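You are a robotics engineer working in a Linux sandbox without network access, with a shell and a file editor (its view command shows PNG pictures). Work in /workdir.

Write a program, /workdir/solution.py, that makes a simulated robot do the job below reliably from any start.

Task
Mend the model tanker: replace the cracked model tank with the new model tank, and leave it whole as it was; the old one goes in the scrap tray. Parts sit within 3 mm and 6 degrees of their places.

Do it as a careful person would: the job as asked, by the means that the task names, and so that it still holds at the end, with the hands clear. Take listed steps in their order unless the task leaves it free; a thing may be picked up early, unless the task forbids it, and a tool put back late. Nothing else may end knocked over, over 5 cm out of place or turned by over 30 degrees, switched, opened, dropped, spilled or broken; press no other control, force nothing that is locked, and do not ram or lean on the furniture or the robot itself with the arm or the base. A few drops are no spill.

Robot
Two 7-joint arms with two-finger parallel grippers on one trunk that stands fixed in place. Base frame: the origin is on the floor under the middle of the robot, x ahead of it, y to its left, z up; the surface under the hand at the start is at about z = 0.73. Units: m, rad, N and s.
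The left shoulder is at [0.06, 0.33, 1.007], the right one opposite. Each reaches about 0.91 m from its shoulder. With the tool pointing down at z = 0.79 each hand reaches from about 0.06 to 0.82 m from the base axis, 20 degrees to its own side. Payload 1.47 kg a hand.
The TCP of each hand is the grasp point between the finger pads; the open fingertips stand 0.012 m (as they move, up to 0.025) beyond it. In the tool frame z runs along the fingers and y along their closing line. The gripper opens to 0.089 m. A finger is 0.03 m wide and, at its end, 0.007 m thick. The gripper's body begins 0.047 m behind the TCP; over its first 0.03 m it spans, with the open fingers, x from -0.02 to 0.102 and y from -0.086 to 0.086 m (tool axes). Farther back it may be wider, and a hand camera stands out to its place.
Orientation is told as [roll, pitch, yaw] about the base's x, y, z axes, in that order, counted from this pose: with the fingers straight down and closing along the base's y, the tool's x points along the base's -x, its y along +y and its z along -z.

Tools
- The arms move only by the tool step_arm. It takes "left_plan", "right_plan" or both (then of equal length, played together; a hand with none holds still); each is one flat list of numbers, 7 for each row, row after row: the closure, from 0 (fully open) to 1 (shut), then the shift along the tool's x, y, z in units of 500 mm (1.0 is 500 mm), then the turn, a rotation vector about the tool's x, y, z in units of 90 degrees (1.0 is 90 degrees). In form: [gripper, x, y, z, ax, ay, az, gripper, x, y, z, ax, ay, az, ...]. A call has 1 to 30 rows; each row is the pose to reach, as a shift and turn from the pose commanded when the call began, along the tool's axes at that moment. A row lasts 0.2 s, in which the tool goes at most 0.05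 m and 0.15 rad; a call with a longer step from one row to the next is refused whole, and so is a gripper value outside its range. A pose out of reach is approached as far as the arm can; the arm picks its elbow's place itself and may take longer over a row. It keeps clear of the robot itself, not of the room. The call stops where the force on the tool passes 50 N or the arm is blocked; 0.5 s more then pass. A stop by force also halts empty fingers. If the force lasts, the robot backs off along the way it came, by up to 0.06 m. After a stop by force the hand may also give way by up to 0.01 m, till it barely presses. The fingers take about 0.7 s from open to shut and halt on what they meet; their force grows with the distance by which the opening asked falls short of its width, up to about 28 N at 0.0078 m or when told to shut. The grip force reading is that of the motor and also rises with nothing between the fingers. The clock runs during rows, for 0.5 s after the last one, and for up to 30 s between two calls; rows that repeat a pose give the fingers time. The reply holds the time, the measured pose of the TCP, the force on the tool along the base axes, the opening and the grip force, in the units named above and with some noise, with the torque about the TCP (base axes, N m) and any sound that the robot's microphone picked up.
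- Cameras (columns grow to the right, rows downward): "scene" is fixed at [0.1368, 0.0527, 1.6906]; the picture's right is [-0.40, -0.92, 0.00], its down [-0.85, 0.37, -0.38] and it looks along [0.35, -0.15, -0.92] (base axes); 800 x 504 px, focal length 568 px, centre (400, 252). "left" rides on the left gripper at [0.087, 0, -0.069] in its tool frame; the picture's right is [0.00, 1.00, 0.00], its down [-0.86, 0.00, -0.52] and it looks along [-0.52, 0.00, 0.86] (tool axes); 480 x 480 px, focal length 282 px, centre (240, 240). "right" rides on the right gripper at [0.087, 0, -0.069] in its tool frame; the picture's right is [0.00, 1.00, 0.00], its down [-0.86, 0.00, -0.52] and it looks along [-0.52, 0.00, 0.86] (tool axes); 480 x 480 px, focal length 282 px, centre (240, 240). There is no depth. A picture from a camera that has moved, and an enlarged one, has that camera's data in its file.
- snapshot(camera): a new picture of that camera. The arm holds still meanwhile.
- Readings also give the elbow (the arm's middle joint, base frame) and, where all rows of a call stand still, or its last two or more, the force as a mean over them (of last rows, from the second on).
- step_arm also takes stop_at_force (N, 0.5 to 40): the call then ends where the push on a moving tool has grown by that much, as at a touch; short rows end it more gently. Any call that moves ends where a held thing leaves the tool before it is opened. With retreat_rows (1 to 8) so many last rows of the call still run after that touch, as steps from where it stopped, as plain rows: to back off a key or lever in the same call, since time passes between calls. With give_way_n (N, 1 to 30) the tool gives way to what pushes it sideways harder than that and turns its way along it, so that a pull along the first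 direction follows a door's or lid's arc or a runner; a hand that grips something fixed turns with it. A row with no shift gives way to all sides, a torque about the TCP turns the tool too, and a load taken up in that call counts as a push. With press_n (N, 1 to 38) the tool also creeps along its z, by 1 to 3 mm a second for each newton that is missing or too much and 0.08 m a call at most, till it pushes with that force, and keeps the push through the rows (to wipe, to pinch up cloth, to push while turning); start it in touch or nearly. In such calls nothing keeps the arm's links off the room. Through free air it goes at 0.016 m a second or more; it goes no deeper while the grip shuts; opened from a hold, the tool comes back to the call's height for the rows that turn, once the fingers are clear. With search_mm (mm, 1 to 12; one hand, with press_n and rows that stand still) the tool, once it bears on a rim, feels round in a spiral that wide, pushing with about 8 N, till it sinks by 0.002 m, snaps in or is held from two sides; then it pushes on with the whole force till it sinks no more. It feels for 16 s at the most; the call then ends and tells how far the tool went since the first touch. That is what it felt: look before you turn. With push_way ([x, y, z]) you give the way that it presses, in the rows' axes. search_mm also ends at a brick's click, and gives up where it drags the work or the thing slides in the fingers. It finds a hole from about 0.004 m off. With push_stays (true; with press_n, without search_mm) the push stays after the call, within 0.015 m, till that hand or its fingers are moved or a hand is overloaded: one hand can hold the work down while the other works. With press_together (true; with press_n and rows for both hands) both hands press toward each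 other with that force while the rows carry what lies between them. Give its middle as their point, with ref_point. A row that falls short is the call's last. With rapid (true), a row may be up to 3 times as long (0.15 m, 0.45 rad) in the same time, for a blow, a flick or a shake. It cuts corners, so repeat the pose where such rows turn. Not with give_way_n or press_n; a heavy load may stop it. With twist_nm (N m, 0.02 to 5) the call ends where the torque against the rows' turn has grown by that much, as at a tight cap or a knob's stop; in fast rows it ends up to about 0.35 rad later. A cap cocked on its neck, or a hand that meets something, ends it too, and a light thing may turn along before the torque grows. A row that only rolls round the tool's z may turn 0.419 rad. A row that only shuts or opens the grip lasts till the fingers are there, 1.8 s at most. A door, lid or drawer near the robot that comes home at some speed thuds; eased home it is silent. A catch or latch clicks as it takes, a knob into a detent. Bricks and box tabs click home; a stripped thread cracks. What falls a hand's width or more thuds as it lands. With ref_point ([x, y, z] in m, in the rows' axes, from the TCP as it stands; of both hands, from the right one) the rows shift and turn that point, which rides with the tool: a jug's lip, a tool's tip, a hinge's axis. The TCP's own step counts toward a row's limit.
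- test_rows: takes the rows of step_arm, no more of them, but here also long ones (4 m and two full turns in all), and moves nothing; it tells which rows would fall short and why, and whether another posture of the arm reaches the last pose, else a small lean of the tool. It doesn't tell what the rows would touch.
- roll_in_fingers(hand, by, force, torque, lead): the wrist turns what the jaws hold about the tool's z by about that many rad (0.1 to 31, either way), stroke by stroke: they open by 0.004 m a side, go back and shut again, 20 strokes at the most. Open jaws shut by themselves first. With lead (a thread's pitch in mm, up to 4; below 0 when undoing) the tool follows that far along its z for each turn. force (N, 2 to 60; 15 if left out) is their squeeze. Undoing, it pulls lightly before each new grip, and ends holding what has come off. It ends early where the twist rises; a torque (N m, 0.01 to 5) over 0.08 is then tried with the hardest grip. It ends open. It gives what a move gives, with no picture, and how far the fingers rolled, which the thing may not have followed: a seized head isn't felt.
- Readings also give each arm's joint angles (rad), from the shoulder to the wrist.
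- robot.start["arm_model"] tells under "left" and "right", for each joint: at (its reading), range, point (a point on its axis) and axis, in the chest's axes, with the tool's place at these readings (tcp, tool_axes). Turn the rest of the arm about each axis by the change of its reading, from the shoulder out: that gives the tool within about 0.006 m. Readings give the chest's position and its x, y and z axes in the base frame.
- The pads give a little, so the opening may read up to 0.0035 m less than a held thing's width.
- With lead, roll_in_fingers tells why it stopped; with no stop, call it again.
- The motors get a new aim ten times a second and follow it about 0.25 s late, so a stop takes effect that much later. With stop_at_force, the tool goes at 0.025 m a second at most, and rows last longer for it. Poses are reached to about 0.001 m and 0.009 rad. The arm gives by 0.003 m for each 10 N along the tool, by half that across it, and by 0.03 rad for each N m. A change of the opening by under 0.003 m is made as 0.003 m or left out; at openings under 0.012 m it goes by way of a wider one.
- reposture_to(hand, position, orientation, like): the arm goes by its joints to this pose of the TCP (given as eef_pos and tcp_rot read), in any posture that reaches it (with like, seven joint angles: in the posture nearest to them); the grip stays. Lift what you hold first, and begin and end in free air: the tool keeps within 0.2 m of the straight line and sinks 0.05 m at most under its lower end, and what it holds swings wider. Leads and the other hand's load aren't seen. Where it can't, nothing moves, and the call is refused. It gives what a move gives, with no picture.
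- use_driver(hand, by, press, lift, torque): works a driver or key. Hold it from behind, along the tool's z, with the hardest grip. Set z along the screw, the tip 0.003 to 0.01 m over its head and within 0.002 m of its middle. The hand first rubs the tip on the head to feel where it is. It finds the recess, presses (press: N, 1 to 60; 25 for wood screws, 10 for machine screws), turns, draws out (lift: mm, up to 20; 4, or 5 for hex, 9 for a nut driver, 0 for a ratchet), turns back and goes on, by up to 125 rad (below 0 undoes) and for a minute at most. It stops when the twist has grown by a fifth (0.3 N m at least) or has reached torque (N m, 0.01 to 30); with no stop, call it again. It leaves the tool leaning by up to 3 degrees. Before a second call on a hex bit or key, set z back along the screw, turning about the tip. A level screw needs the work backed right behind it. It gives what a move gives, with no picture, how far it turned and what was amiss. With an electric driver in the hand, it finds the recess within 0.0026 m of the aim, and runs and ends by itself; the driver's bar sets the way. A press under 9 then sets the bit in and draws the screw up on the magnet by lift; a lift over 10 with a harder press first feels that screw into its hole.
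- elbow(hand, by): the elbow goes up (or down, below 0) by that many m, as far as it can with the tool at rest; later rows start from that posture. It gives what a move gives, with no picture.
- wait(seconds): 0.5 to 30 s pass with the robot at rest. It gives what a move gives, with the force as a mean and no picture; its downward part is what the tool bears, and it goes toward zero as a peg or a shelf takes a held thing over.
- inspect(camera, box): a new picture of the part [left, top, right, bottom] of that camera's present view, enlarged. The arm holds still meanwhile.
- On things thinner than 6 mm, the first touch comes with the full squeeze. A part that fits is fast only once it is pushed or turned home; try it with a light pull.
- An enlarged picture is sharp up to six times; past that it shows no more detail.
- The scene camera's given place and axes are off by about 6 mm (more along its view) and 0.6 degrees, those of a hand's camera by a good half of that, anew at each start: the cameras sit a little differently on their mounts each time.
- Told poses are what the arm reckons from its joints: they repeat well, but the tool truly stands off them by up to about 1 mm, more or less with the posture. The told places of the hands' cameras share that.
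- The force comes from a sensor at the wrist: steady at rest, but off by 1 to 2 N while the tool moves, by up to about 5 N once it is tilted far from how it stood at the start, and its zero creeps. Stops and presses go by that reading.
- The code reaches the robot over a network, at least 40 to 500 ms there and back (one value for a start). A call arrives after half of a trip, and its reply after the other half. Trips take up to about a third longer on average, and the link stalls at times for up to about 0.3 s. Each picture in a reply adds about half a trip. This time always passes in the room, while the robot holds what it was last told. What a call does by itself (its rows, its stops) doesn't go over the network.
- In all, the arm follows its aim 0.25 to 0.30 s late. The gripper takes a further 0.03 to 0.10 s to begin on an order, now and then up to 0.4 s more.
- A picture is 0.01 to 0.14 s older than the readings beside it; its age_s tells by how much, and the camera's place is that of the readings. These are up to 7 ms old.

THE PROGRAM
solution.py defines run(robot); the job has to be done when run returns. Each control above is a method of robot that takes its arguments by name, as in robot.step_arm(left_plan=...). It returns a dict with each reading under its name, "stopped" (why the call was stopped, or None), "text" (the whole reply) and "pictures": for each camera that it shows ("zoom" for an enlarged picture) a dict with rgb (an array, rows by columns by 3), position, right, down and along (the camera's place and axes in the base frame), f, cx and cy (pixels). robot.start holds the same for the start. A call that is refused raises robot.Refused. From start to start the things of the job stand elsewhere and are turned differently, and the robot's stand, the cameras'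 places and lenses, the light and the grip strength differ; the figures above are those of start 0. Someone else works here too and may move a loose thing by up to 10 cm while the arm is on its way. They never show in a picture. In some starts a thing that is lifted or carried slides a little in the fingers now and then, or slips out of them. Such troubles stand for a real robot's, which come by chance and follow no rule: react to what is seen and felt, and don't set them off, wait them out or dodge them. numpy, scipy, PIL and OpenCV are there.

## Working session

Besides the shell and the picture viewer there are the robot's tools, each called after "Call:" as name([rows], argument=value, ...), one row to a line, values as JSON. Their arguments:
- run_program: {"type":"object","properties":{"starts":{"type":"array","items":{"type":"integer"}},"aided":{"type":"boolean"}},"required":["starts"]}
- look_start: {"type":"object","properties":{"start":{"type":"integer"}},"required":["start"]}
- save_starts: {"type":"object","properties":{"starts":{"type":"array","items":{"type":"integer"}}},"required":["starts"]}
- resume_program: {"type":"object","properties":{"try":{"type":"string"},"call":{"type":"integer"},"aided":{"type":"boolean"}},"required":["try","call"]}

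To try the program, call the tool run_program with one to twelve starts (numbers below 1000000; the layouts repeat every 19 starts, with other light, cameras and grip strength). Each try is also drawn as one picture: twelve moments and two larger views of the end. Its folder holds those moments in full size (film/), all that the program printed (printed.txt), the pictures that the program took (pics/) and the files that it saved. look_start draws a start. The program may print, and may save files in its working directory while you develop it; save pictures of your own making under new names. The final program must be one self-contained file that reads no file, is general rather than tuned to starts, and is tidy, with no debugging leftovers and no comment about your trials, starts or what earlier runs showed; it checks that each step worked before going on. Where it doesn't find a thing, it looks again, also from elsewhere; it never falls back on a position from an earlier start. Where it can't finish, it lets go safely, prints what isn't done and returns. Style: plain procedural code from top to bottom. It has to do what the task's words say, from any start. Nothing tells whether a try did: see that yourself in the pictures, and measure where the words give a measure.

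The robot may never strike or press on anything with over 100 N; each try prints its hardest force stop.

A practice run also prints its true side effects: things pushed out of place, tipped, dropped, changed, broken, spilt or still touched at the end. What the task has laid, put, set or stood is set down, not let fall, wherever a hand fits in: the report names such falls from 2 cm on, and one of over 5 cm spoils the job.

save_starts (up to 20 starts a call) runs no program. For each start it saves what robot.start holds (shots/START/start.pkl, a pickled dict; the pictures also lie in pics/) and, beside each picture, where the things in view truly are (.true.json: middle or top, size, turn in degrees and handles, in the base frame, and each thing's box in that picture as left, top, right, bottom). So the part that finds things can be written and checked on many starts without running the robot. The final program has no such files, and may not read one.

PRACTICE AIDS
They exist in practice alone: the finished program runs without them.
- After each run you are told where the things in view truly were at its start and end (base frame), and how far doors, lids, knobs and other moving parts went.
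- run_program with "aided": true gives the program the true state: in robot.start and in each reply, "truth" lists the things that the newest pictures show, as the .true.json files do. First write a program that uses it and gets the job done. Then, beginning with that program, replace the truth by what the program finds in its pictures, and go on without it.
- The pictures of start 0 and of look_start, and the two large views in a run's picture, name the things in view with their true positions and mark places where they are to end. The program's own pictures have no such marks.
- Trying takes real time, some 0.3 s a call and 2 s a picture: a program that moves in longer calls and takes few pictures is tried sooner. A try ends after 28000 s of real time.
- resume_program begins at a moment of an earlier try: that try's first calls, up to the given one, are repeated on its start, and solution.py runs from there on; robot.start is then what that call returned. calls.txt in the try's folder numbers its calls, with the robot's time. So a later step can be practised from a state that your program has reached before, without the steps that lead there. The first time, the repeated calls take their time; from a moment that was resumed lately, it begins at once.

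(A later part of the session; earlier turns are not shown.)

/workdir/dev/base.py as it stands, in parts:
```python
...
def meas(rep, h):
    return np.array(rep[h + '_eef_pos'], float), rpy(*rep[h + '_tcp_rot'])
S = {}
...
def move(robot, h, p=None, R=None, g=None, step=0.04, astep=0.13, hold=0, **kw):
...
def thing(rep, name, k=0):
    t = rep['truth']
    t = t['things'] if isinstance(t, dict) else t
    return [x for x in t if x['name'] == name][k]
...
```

```bash
cd /workdir; sed -n 24,32p runs/006_start13/calls.txt; cat dev/base.py > solution.py; cat >> solution.py <<'EOF'
import io, contextlib
def q(robot, h, *a, **k):
    with contextlib.redirect_stdout(io.StringIO()):
        return move(robot, h, *a, **k)
def line(tag, rep, h, z0):
    ch = thing(rep, 'model tanker chassis') if any(t['name'] == 'model tanker chassis' for t in rep['truth']) else {}
    snd = [l for l in rep['text'].split('\n') if 'heard' in l or 'search' in l or 'felt' in l]
    print(tag, 'dz %.1f' % ((rep[h + '_eef_pos'][2] - z0) * 1000), rep[h + '_eef_pos'][:2], rep[h + '_wrist_force'], ch.get('centre'), ch.get('yaw'), (rep['stopped'] or '')[:150], snd, rep['clock'])
def run(robot):
    h = 'right'
    S['rep'] = rep = robot.wait(seconds=0.5)
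    for a in ('left', 'right'):
        p, R = meas(S['rep'], a); S[a] = dict(p=p, R=R, g=1.0)
    R = S[h]['R']; ax = -R[:, 0]; ay = R[:, 1]
    p0 = S[h]['p'].copy(); z0 = p0[2] - 0.010
    base = p0 + [0, 0, 0.075]
    q(robot, h, base, R)
    for k, (dx, dy) in enumerate([(0, 0), (0, 0), (.3, 0), (.6, 0), (.9, 0), (.6, 0), (.3, 0), (0, 0), (-.3, 0), (0, 0), (0, .3), (0, .6), (0, .9), (0, .6), (0, .3), (0, 0), (0, -.3), (0, 0)]):
        t = base + (ax * dx + ay * dy) / 1000 - [0, 0, 0.004 * (k + 1)]
        rep = q(robot, h, t, R)
        e = np.array(rep[h + '_eef_pos']) - p0
        print('cmd', dx, dy, 'got', np.round([e @ ax * 1000, e @ ay * 1000, (rep[h + '_eef_pos'][2] - t[2]) * 1000], 1), rep[h + '_tcp_rot'])
    q(robot, h, p0, R)
    for dx, dy in [(0, 0), (1.2, 0), (-1.2, 1), (0, -1.5)]:
        q(robot, h, [S[h]['p'][0], S[h]['p'][1], z0 + 0.014], R, step=0.003)
        t = p0 + (ax * dx + ay * dy) / 1000; t[2] = z0 + 0.009
        rep = q(robot, h, t, R); line('aim %s %s' % (dx, dy), rep, h, z0)
        rep = q(robot, h, t - [0, 0, 0.012], R, step=0.001, stop_at_force=2.5); line('   touch', rep, h, z0)
        rep = robot.step_arm(right_plan=[1, 0, 0, 0, 0, 0, 0] * 3, press_n=10, search_mm=2.5); line('   search', rep, h, z0)
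        if dx == 0 and dy == 0: print(rep['text'])
        S[h]['p'], _ = meas(rep, h)
    for f in (10, 13, 16, 20, 24, 28, 32, 36):
        rep = robot.step_arm(right_plan=[1, 0, 0, 0, 0, 0, 0] * 5, press_n=f); line('   press %d' % f, rep, h, z0)
        if 'click' in rep['text']: break
EOF
```

```text
24 37.4 s step_arm
25 38.8 s step_arm
26 40.3 s step_arm
27 41.7 s step_arm
28 43.0 s step_arm
29 44.3 s step_arm
30 45.6 s step_arm
31 47.0 s step_arm
32 48.3 s step_arm
```

Call:
resume_program(try="006_start13", call=28, aided=true)

```text
start 13: the program ran to its end; ended at 148 s after 45 calls; force stops 0; side effects: tanker chassis is still touched; tank strap is still touched; picture: runs/007_start13/film.png
truly, at the start (base frame, m): model tanker chassis middle [0.542, -0.014, 0.79], turned -91.0 degrees; new model tank middle [0.52, 0.2, 0.765], turned 61.0 degrees; tanker ladder middle [0.542, -0.032, 0.842], turned -91.0 degrees; model tank strap middle [0.542, 0.004, 0.814], turned -91.0 degrees; model tank strap middle [0.542, -0.068, 0.814], turned -91.0 degrees; cracked model tank middle [0.542, -0.032, 0.81], turned -91.0 degrees; scrap tin top [0.51, -0.303, 0.743], turned -92.0 degrees; scrap tray middle [0.51, -0.303, 0.751], turned -92.0 degrees; tanker project board middle [0.53, -0.044, 0.739], turned -92.0 degrees
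truly, at the end (base frame, m): model tanker chassis middle [0.542, -0.019, 0.79], turned -90.0 degrees; new model tank middle [0.521, 0.2, 0.765], turned 61.0 degrees; tanker ladder middle [0.432, -0.032, 0.744], turned -91.0 degrees; model tank strap middle [0.543, -0.001, 0.814], turned -90.0 degrees; model tank strap middle [0.542, -0.073, 0.814], turned -90.0 degrees; cracked model tank middle [0.542, -0.036, 0.81], turned -90.0 degrees; scrap tin top [0.51, -0.303, 0.743], turned -92.0 degrees; tanker project board middle [0.53, -0.044, 0.739], turned -92.0 degrees; scrap tray middle [0.51, -0.303, 0.751], turned -92.0 degrees; tanker leaflet middle [0.836, 0.134, 0.863], turned -95.0 degrees
on: [0.0001, -0.0001, 1.0072]
chest axes: [[1.0, 0.0, 0.0], [0.0, 1.0, 0.0], [0.0, 0.0, 1.0]]
stopped in row 3 (right hand): it sank and bears again, or is held from two sides; the commanded pose is now the measured one
aim 1.2 0 dz 7.7 [0.5389, -0.0707] [-2.4, -0.9, 0.0] [0.539, -0.017, 0.79] -91.0  [] 78.0
   touch dz 7.2 [0.5392, -0.0702] [-3.9, -1.5, 1.9] [0.539, -0.017, 0.79] -91.0 stopped in row 3 (right hand): the force on the tool changed by as much as was asked; the commanded pose now lies on the row's line, as far along as t [] 79.4
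   search dz 0.7 [0.537, -0.0721] [-0.5, -0.3, 1.1] [0.54, -0.017, 0.79] -91.0 stopped in row 3 (right hand): it sank and bears again, or is held from two sides; the commanded pose is now the measured one [] 90.9
aim -1.2 1 dz 8.0 [0.5393, -0.0681] [-3.7, -0.9, 0.8] [0.54, -0.017, 0.79] -91.0  [] 93.5
   touch dz 6.8 [0.5397, -0.0676] [-2.7, -1.1, 0.9] [0.54, -0.017, 0.79] -91.0 stopped in row 5 (right hand): the force on the tool changed by as much as was asked; the commanded pose now lies on the row's line, as far along as t [] 95.2
   search dz 6.3 [0.5406, -0.0709] [2.0, -2.8, 9.2] [0.543, -0.018, 0.79] -90.0  [] 112.5
aim 0 -1.5 dz 5.8 [0.5373, -0.0689] [2.5, -2.6, 3.9] [0.54, -0.019, 0.79] -91.0  [] 114.8
   touch dz 5.8 [0.5374, -0.0684] [0.6, -0.5, 0.2] [0.54, -0.019, 0.79] -91.0 stopped in row 2 (right hand): the force on the tool changed by as much as was asked; the commanded pose now lies on the row's line, as far along as t [] 115.9
   search dz -1.5 [0.5417, -0.0715] [-0.6, -0.1, 1.7] [0.542, -0.019, 0.79] -90.0 stopped in row 3 (right hand): it sank and bears again, or is held from two sides; the commanded pose is now the measured one [] 133.6
   press 10 dz -2.0 [0.5418, -0.0712] [-4.0, -2.5, 9.5] [0.542, -0.019, 0.79] -90.0  [] 135.3
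   press 13 dz -2.0 [0.5418, -0.071] [-5.3, -3.1, 12.7] [0.542, -0.019, 0.79] -90.0  [] 137.1
   press 16 dz -2.1 [0.5419, -0.071] [-7.1, -4.0, 15.9] [0.542, -0.019, 0.79] -90.0  [] 138.8
   press 20 dz -3.5 [0.5417, -0.0721] [-13.0, -8.2, 22.8] [0.542, -0.019, 0.79] -90.0  ['heard: snap'] 140.5
   press 24 dz -3.5 [0.5418, -0.072] [-12.4, -8.2, 24.2] [0.542, -0.019, 0.79] -90.0  [] 142.2
   press 28 dz -8.4 [0.5419, -0.0709] [-11.7, -7.1, 25.6] [0.542, -0.019, 0.79] -90.0  [] 144.0
   press 32 dz -20.5 [0.5424, -0.069] [-10.5, -3.4, 25.1] [0.542, -0.019, 0.79] -90.0  [] 145.7
   press 36 dz -20.6 [0.5424, -0.0689] [-15.9, -6.6, 35.4] [0.542, -0.019, 0.79] -90.0  [] 147.5
```

```bash
cd /workdir; ls; ls dev runs; cat dev/base.py; cat solution.py | tail -80
```

```text
dev
pics
runs
shots
solution.py
start0
v
dev:
ba.npy
ba.py
ba1.npy
base.py
col.py
fing.py
geo.py
mont.py
montp.py
rect.py
vis0.py

runs:
002_start0
004_start13
005_start13
006_start13
006_start18
006_start9
007_start13
import numpy as np, json, pickle
from scipy.spatial.transform import Rotation as Rot
from PIL import Image
R0 = np.diag([-1.0, 1.0, -1.0])
def rpy(r, p, y):
    return Rot.from_euler('xyz', [r, p, y]).as_matrix() @ R0
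def meas(rep, h):
    return np.array(rep[h + '_eef_pos'], float), rpy(*rep[h + '_tcp_rot'])
S = {}
def init(robot):
    S['rep'] = robot.start
    for h in ('left', 'right'):
        p, R = meas(robot.start, h)
        S[h] = dict(p=p, R=R, g=float(np.clip(1 - robot.start[h + '_opening'] / 0.089, 0, 1)))
def rows_to(h, p, R, g, step=0.04, astep=0.13, nmin=1):
    c = S[h]
    d = c['R'].T @ (p - c['p'])
    rv = Rot.from_matrix(c['R'].T @ R).as_rotvec()
    n = max(nmin, int(np.ceil(np.linalg.norm(d) / step)), int(np.ceil(np.linalg.norm(rv) / astep)))
    return [[g, *(d * k / n / 0.5), *(rv * k / n / (np.pi / 2))] for k in range(1, n + 1)]
def move(robot, h, p=None, R=None, g=None, step=0.04, astep=0.13, hold=0, **kw):
    c = S[h]
    p = c['p'] if p is None else np.array(p, float)
    R = c['R'] if R is None else R
    g = c['g'] if g is None else g
    rows = rows_to(h, p, R, g, step, astep)
    if len(rows) + hold > 30:
        pm = (p + c['p']) / 2
        Rm = c['R'] @ Rot.from_rotvec(Rot.from_matrix(c['R'].T @ R).as_rotvec() / 2).as_matrix()
        move(robot, h, pm, Rm, g, step, astep, **kw)
        return move(robot, h, p, R, g, step, astep, hold, **kw)
    rows += [rows[-1]] * hold
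    rep = robot.step_arm(**{h + '_plan': [float(x) for r in rows for x in r]}, **kw)
    S['rep'] = rep
    c['g'] = g
    pm, Rm = meas(rep, h)
    if rep['stopped']:
        c['p'], c['R'] = pm, Rm
    else:
        c['p'], c['R'] = p, R
    print(h, 'to', np.round(p, 4), 'err mm', np.round((pm - p) * 1000, 1), 'rot', np.round(Rot.from_matrix(Rm @ R.T).as_rotvec(), 3), 'F', rep[h + '_wrist_force'], 'open', rep[h + '_opening'], 'gf', rep[h + '_grip_force'], 'stopped', rep['stopped'], 't', rep['clock'])
    return rep
CAMP = np.array([0.087, 0, -0.069])
CAMD = np.array([-0.5154, 0, 0.857])
def pose_looking(target, dist, R):
    cam = np.array(target) - R @ CAMD * dist
    return cam - R @ CAMP
def save(name, pic, extra=None):
    d = dict(pic); d.update(extra or {})
    pickle.dump(d, open(name + '.pkl', 'wb'))
def thing(rep, name, k=0):
    t = rep['truth']
    t = t['things'] if isinstance(t, dict) else t
    return [x for x in t if x['name'] == name][k]
def fk(model, q):
    T = np.eye(4); pts = []; axes = []
    for a, p, q0, qi in zip(model['axis'], model['point'], model['at'], q):
        a = np.array(a) / np.linalg.norm(a); p = np.array(p)
        pts.append(T[:3, :3] @ p + T[:3, 3]); axes.append(T[:3, :3] @ a)
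        E = np.eye(4); E[:3, :3] = Rot.from_rotvec(a * (qi - q0)).as_matrix(); E[:3, 3] = p - E[:3, :3] @ p
        T = T @ E
    off = np.array([0, 0, 1.007])
    return T[:3, :3] @ model['tcp'] + T[:3, 3] + off, T[:3, :3] @ np.array(model['tool_axes']).T, np.array(pts) + off, np.array(axes)
def ik(model, h, p, R):
    from scipy.optimize import least_squares
    s = 1 if h == 'right' else -1
    phi = np.arctan2(p[1] + s * 0.33, p[0] - 0.06)
    x = -R[:, 0]; psi = np.arctan2(x[1], x[0])
    q7 = (s * (phi - psi)) % (2 * np.pi) - np.pi
    q0 = np.array([s * phi, 0.2, 0, 1.6, 0, 1.3, q7])
    def res(q):
        pp, RR, _, _ = fk(model, q)
        return np.r_[(pp - p) * 10, Rot.from_matrix(RR @ R.T).as_rotvec() * 3, 0.02 * q[2]]
    rg = np.array(model['range'])
    r = least_squares(res, np.clip(q0, rg[:, 0] + .01, rg[:, 1] - .01), bounds=(rg[:, 0], rg[:, 1]))
    return r.x, np.linalg.norm(r.fun[:6])
def torpy(R):
    return Rot.from_matrix(R @ R0).as_euler('xyz')
def repost(robot, h, p, R):
    q, e = ik(robot.start['arm_model'][h], h, np.array(p), R)
    rep = robot.reposture_to(hand=h, position=[float(x) for x in p], orientation=[float(x) for x in torpy(R)], like=[float(x) for x in q])
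    S[h]['p'], S[h]['R'] = np.array(p, float), R
    S['rep'] = rep
    print('reposture', h, np.round(q, 2), e, rep[h + '_joint angles'], rep[h + '_eef_pos'], rep[h + '_tcp_rot'], rep['stopped'], rep['clock'])
    return rep
        c['p'], c['R'] = p, R
    print(h, 'to', np.round(p, 4), 'err mm', np.round((pm - p) * 1000, 1), 'rot', np.round(Rot.from_matrix(Rm @ R.T).as_rotvec(), 3), 'F', rep[h + '_wrist_force'], 'open', rep[h + '_opening'], 'gf', rep[h + '_grip_force'], 'stopped', rep['stopped'], 't', rep['clock'])
    return rep
CAMP = np.array([0.087, 0, -0.069])
CAMD = np.array([-0.5154, 0, 0.857])
def pose_looking(target, dist, R):
    cam = np.array(target) - R @ CAMD * dist
    return cam - R @ CAMP
def save(name, pic, extra=None):
    d = dict(pic); d.update(extra or {})
    pickle.dump(d, open(name + '.pkl', 'wb'))
def thing(rep, name, k=0):
    t = rep['truth']
    t = t['things'] if isinstance(t, dict) else t
    return [x for x in t if x['name'] == name][k]
def fk(model, q):
    T = np.eye(4); pts = []; axes = []
    for a, p, q0, qi in zip(model['axis'], model['point'], model['at'], q):
        a = np.array(a) / np.linalg.norm(a); p = np.array(p)
        pts.append(T[:3, :3] @ p + T[:3, 3]); axes.append(T[:3, :3] @ a)
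        E = np.eye(4); E[:3, :3] = Rot.from_rotvec(a * (qi - q0)).as_matrix(); E[:3, 3] = p - E[:3, :3] @ p
        T = T @ E
    off = np.array([0, 0, 1.007])
    return T[:3, :3] @ model['tcp'] + T[:3, 3] + off, T[:3, :3] @ np.array(model['tool_axes']).T, np.array(pts) + off, np.array(axes)
def ik(model, h, p, R):
    from scipy.optimize import least_squares
    s = 1 if h == 'right' else -1
    phi = np.arctan2(p[1] + s * 0.33, p[0] - 0.06)
    x = -R[:, 0]; psi = np.arctan2(x[1], x[0])
    q7 = (s * (phi - psi)) % (2 * np.pi) - np.pi
    q0 = np.array([s * phi, 0.2, 0, 1.6, 0, 1.3, q7])
    def res(q):
        pp, RR, _, _ = fk(model, q)
        return np.r_[(pp - p) * 10, Rot.from_matrix(RR @ R.T).as_rotvec() * 3, 0.02 * q[2]]
    rg = np.array(model['range'])
    r = least_squares(res, np.clip(q0, rg[:, 0] + .01, rg[:, 1] - .01), bounds=(rg[:, 0], rg[:, 1]))
    return r.x, np.linalg.norm(r.fun[:6])
def torpy(R):
    return Rot.from_matrix(R @ R0).as_euler('xyz')
def repost(robot, h, p, R):
    q, e = ik(robot.start['arm_model'][h], h, np.array(p), R)
    rep = robot.reposture_to(hand=h, position=[float(x) for x in p], orientation=[float(x) for x in torpy(R)], like=[float(x) for x in q])
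    S[h]['p'], S[h]['R'] = np.array(p, float), R
    S['rep'] = rep
    print('reposture', h, np.round(q, 2), e, rep[h + '_joint angles'], rep[h + '_eef_pos'], rep[h + '_tcp_rot'], rep['stopped'], rep['clock'])
    return rep
import io, contextlib
def q(robot, h, *a, **k):
    with contextlib.redirect_stdout(io.StringIO()):
        return move(robot, h, *a, **k)
def line(tag, rep, h, z0):
    ch = thing(rep, 'model tanker chassis') if any(t['name'] == 'model tanker chassis' for t in rep['truth']) else {}
    snd = [l for l in rep['text'].split('\n') if 'heard' in l or 'search' in l or 'felt' in l]
    print(tag, 'dz %.1f' % ((rep[h + '_eef_pos'][2] - z0) * 1000), rep[h + '_eef_pos'][:2], rep[h + '_wrist_force'], ch.get('centre'), ch.get('yaw'), (rep['stopped'] or '')[:150], snd, rep['clock'])
def run(robot):
    h = 'right'
    S['rep'] = rep = robot.wait(seconds=0.5)
    for a in ('left', 'right'):
        p, R = meas(S['rep'], a); S[a] = dict(p=p, R=R, g=1.0)
    R = S[h]['R']; ax = -R[:, 0]; ay = R[:, 1]
    p0 = S[h]['p'].copy(); z0 = p0[2] - 0.010
    base = p0 + [0, 0, 0.075]
    q(robot, h, base, R)
    for k, (dx, dy) in enumerate([(0, 0), (0, 0), (.3, 0), (.6, 0), (.9, 0), (.6, 0), (.3, 0), (0, 0), (-.3, 0), (0, 0), (0, .3), (0, .6), (0, .9), (0, .6), (0, .3), (0, 0), (0, -.3), (0, 0)]):
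        t = base + (ax * dx + ay * dy) / 1000 - [0, 0, 0.004 * (k + 1)]
        rep = q(robot, h, t, R)
        e = np.array(rep[h + '_eef_pos']) - p0
        print('cmd', dx, dy, 'got', np.round([e @ ax * 1000, e @ ay * 1000, (rep[h + '_eef_pos'][2] - t[2]) * 1000], 1), rep[h + '_tcp_rot'])
    q(robot, h, p0, R)
    for dx, dy in [(0, 0), (1.2, 0), (-1.2, 1), (0, -1.5)]:
        q(robot, h, [S[h]['p'][0], S[h]['p'][1], z0 + 0.014], R, step=0.003)
        t = p0 + (ax * dx + ay * dy) / 1000; t[2] = z0 + 0.009
        rep = q(robot, h, t, R); line('aim %s %s' % (dx, dy), rep, h, z0)
        rep = q(robot, h, t - [0, 0, 0.012], R, step=0.001, stop_at_force=2.5); line('   touch', rep, h, z0)
        rep = robot.step_arm(right_plan=[1, 0, 0, 0, 0, 0, 0] * 3, press_n=10, search_mm=2.5); line('   search', rep, h, z0)
        if dx == 0 and dy == 0: print(rep['text'])
        S[h]['p'], _ = meas(rep, h)
    for f in (10, 13, 16, 20, 24, 28, 32, 36):
        rep = robot.step_arm(right_plan=[1, 0, 0, 0, 0, 0, 0] * 5, press_n=f); line('   press %d' % f, rep, h, z0)
        if 'click' in rep['text']: break
```

```bash
cd /workdir; cat runs/007_start13/printed.txt | cut -c1-260 | head -120
```

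```text
cmd 0 0 got [-0.1  0.  -0.2] [0.0, 0.003, -1.592]
cmd 0 0 got [-0.5  0.1 -0.5] [0.0, 0.003, -1.592]
cmd 0.3 0 got [-0.6  0.7 -0.7] [0.002, 0.003, -1.592]
cmd 0.6 0 got [ 0.3  0.  -0.5] [0.0, 0.003, -1.592]
cmd 0.9 0 got [0.6 0.7 0. ] [0.002, 0.003, -1.592]
cmd 0.6 0 got [ 0.2 -0.4 -0.5] [0.002, 0.003, -1.592]
cmd 0.3 0 got [-0.  -0.1 -0.2] [0.002, 0.003, -1.592]
cmd 0 0 got [-0.3  0.2  0.4] [0.002, 0.003, -1.592]
cmd -0.3 0 got [-0.5  0.3 -0.1] [0.002, 0.003, -1.592]
cmd 0 0 got [-0.7  0.3 -0.3] [0.0, 0.003, -1.592]
cmd 0 0.3 got [-0.4  0.2  0.4] [0.002, 0.003, -1.59]
cmd 0 0.6 got [-0.2  1.1 -0. ] [0.002, 0.003, -1.592]
cmd 0 0.9 got [ 0.2  1.1 -0.4] [0.002, 0.003, -1.592]
cmd 0 0.6 got [ 0.   1.1 -0.6] [0.0, 0.003, -1.592]
cmd 0 0.3 got [-0.3  0.3 -0.5] [0.002, 0.003, -1.592]
cmd 0 0 got [-0.7  0.3 -0.5] [0.002, 0.003, -1.592]
cmd 0 -0.3 got [-0.5  0.2  0.5] [0.002, 0.003, -1.592]
cmd 0 0 got [-0.4  0.3  0.2] [0.002, 0.003, -1.592]
aim 0 0 dz 8.4 [0.5412, -0.0683] [0.1, 0.3, 0.3] [0.542, -0.014, 0.79] -91.0  [] 65.1
   touch dz 5.7 [0.5411, -0.0685] [-0.2, 0.0, -0.3] [0.542, -0.014, 0.79] -91.0 stopped in row 6 (right hand): the force on the tool changed by as much as was asked; the commanded pose now lies on the row's line, as far along as t [] 67.2
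   search dz 1.4 [0.5367, -0.0724] [-0.1, -0.5, 1.7] [0.539, -0.017, 0.79] -91.0 stopped in row 3 (right hand): it sank and bears again, or is held from two sides; the commanded pose is now the measured one [] 75.3
clock: 75.3
left_eef_pos: [0.3301, 0.3799, 1.05]
left_tcp_rot: [-0.002, -0.002, 0.997]
left_wrist_force: [0.2, 0.2, 0.2]
left_mean force: [0.2, 0.13, 0.19]
left_ft_torque: [-0.03, 0.04, 0.01]
left_opening: 0.0889
left_grip_force: 0.0
left_joint angles: [-0.197, -0.712, 0.01, 2.41, 0.007, 1.442, -2.337]
left_elbow: [-0.0892, 0.3001, 1.263]
right_eef_pos: [0.5367, -0.0724, 0.8333]
right_tcp_rot: [0.026, 0.024, -1.602]
right_wrist_force: [-0.1, -0.5, 1.7]
right_mean force: [-1.04, -0.81, 7.42]
right_ft_torque: [0.03, 0.01, -0.01]
right_opening: 0.0624
right_grip_force: 28.1
right_joint angles: [0.471, 0.38, 0.024, 1.96, 0.0, 0.766, -1.047]
right_elbow: [0.1999, -0.258, 1.26]
right joints allow a turn about the tool's z of: [4.712, -2.618]
the right tool went since the first touch: [-0.0047, -0.0038, 0.0002]
chest position: [0.0001, -0.0001, 1.0072]
chest axes: [[1.0, 0.0, 0.0], [0.0, 1.0, 0.0], [0.0, 0.0, 1.0]]
stopped in row 3 (right hand): it sank and bears again, or is held from two sides; the commanded pose is now the measured one
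aim 1.2 0 dz 7.7 [0.5389, -0.0707] [-2.4, -0.9, 0.0] [0.539, -0.017, 0.79] -91.0  [] 78.0
   touch dz 7.2 [0.5392, -0.0702] [-3.9, -1.5, 1.9] [0.539, -0.017, 0.79] -91.0 stopped in row 3 (right hand): the force on the tool changed by as much as was asked; the commanded pose now lies on the row's line, as far along as t [] 79.4
   search dz 0.7 [0.537, -0.0721] [-0.5, -0.3, 1.1] [0.54, -0.017, 0.79] -91.0 stopped in row 3 (right hand): it sank and bears again, or is held from two sides; the commanded pose is now the measured one [] 90.9
aim -1.2 1 dz 8.0 [0.5393, -0.0681] [-3.7, -0.9, 0.8] [0.54, -0.017, 0.79] -91.0  [] 93.5
   touch dz 6.8 [0.5397, -0.0676] [-2.7, -1.1, 0.9] [0.54, -0.017, 0.79] -91.0 stopped in row 5 (right hand): the force on the tool changed by as much as was asked; the commanded pose now lies on the row's line, as far along as t [] 95.2
   search dz 6.3 [0.5406, -0.0709] [2.0, -2.8, 9.2] [0.543, -0.018, 0.79] -90.0  [] 112.5
aim 0 -1.5 dz 5.8 [0.5373, -0.0689] [2.5, -2.6, 3.9] [0.54, -0.019, 0.79] -91.0  [] 114.8
   touch dz 5.8 [0.5374, -0.0684] [0.6, -0.5, 0.2] [0.54, -0.019, 0.79] -91.0 stopped in row 2 (right hand): the force on the tool changed by as much as was asked; the commanded pose now lies on the row's line, as far along as t [] 115.9
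   search dz -1.5 [0.5417, -0.0715] [-0.6, -0.1, 1.7] [0.542, -0.019, 0.79] -90.0 stopped in row 3 (right hand): it sank and bears again, or is held from two sides; the commanded pose is now the measured one [] 133.6
   press 10 dz -2.0 [0.5418, -0.0712] [-4.0, -2.5, 9.5] [0.542, -0.019, 0.79] -90.0  [] 135.3
   press 13 dz -2.0 [0.5418, -0.071] [-5.3, -3.1, 12.7] [0.542, -0.019, 0.79] -90.0  [] 137.1
   press 16 dz -2.1 [0.5419, -0.071] [-7.1, -4.0, 15.9] [0.542, -0.019, 0.79] -90.0  [] 138.8
   press 20 dz -3.5 [0.5417, -0.0721] [-13.0, -8.2, 22.8] [0.542, -0.019, 0.79] -90.0  ['heard: snap'] 140.5
   press 24 dz -3.5 [0.5418, -0.072] [-12.4, -8.2, 24.2] [0.542, -0.019, 0.79] -90.0  [] 142.2
   press 28 dz -8.4 [0.5419, -0.0709] [-11.7, -7.1, 25.6] [0.542, -0.019, 0.79] -90.0  [] 144.0
   press 32 dz -20.5 [0.5424, -0.069] [-10.5, -3.4, 25.1] [0.542, -0.019, 0.79] -90.0  [] 145.7
   press 36 dz -20.6 [0.5424, -0.0689] [-15.9, -6.6, 35.4] [0.542, -0.019, 0.79] -90.0  [] 147.5
```

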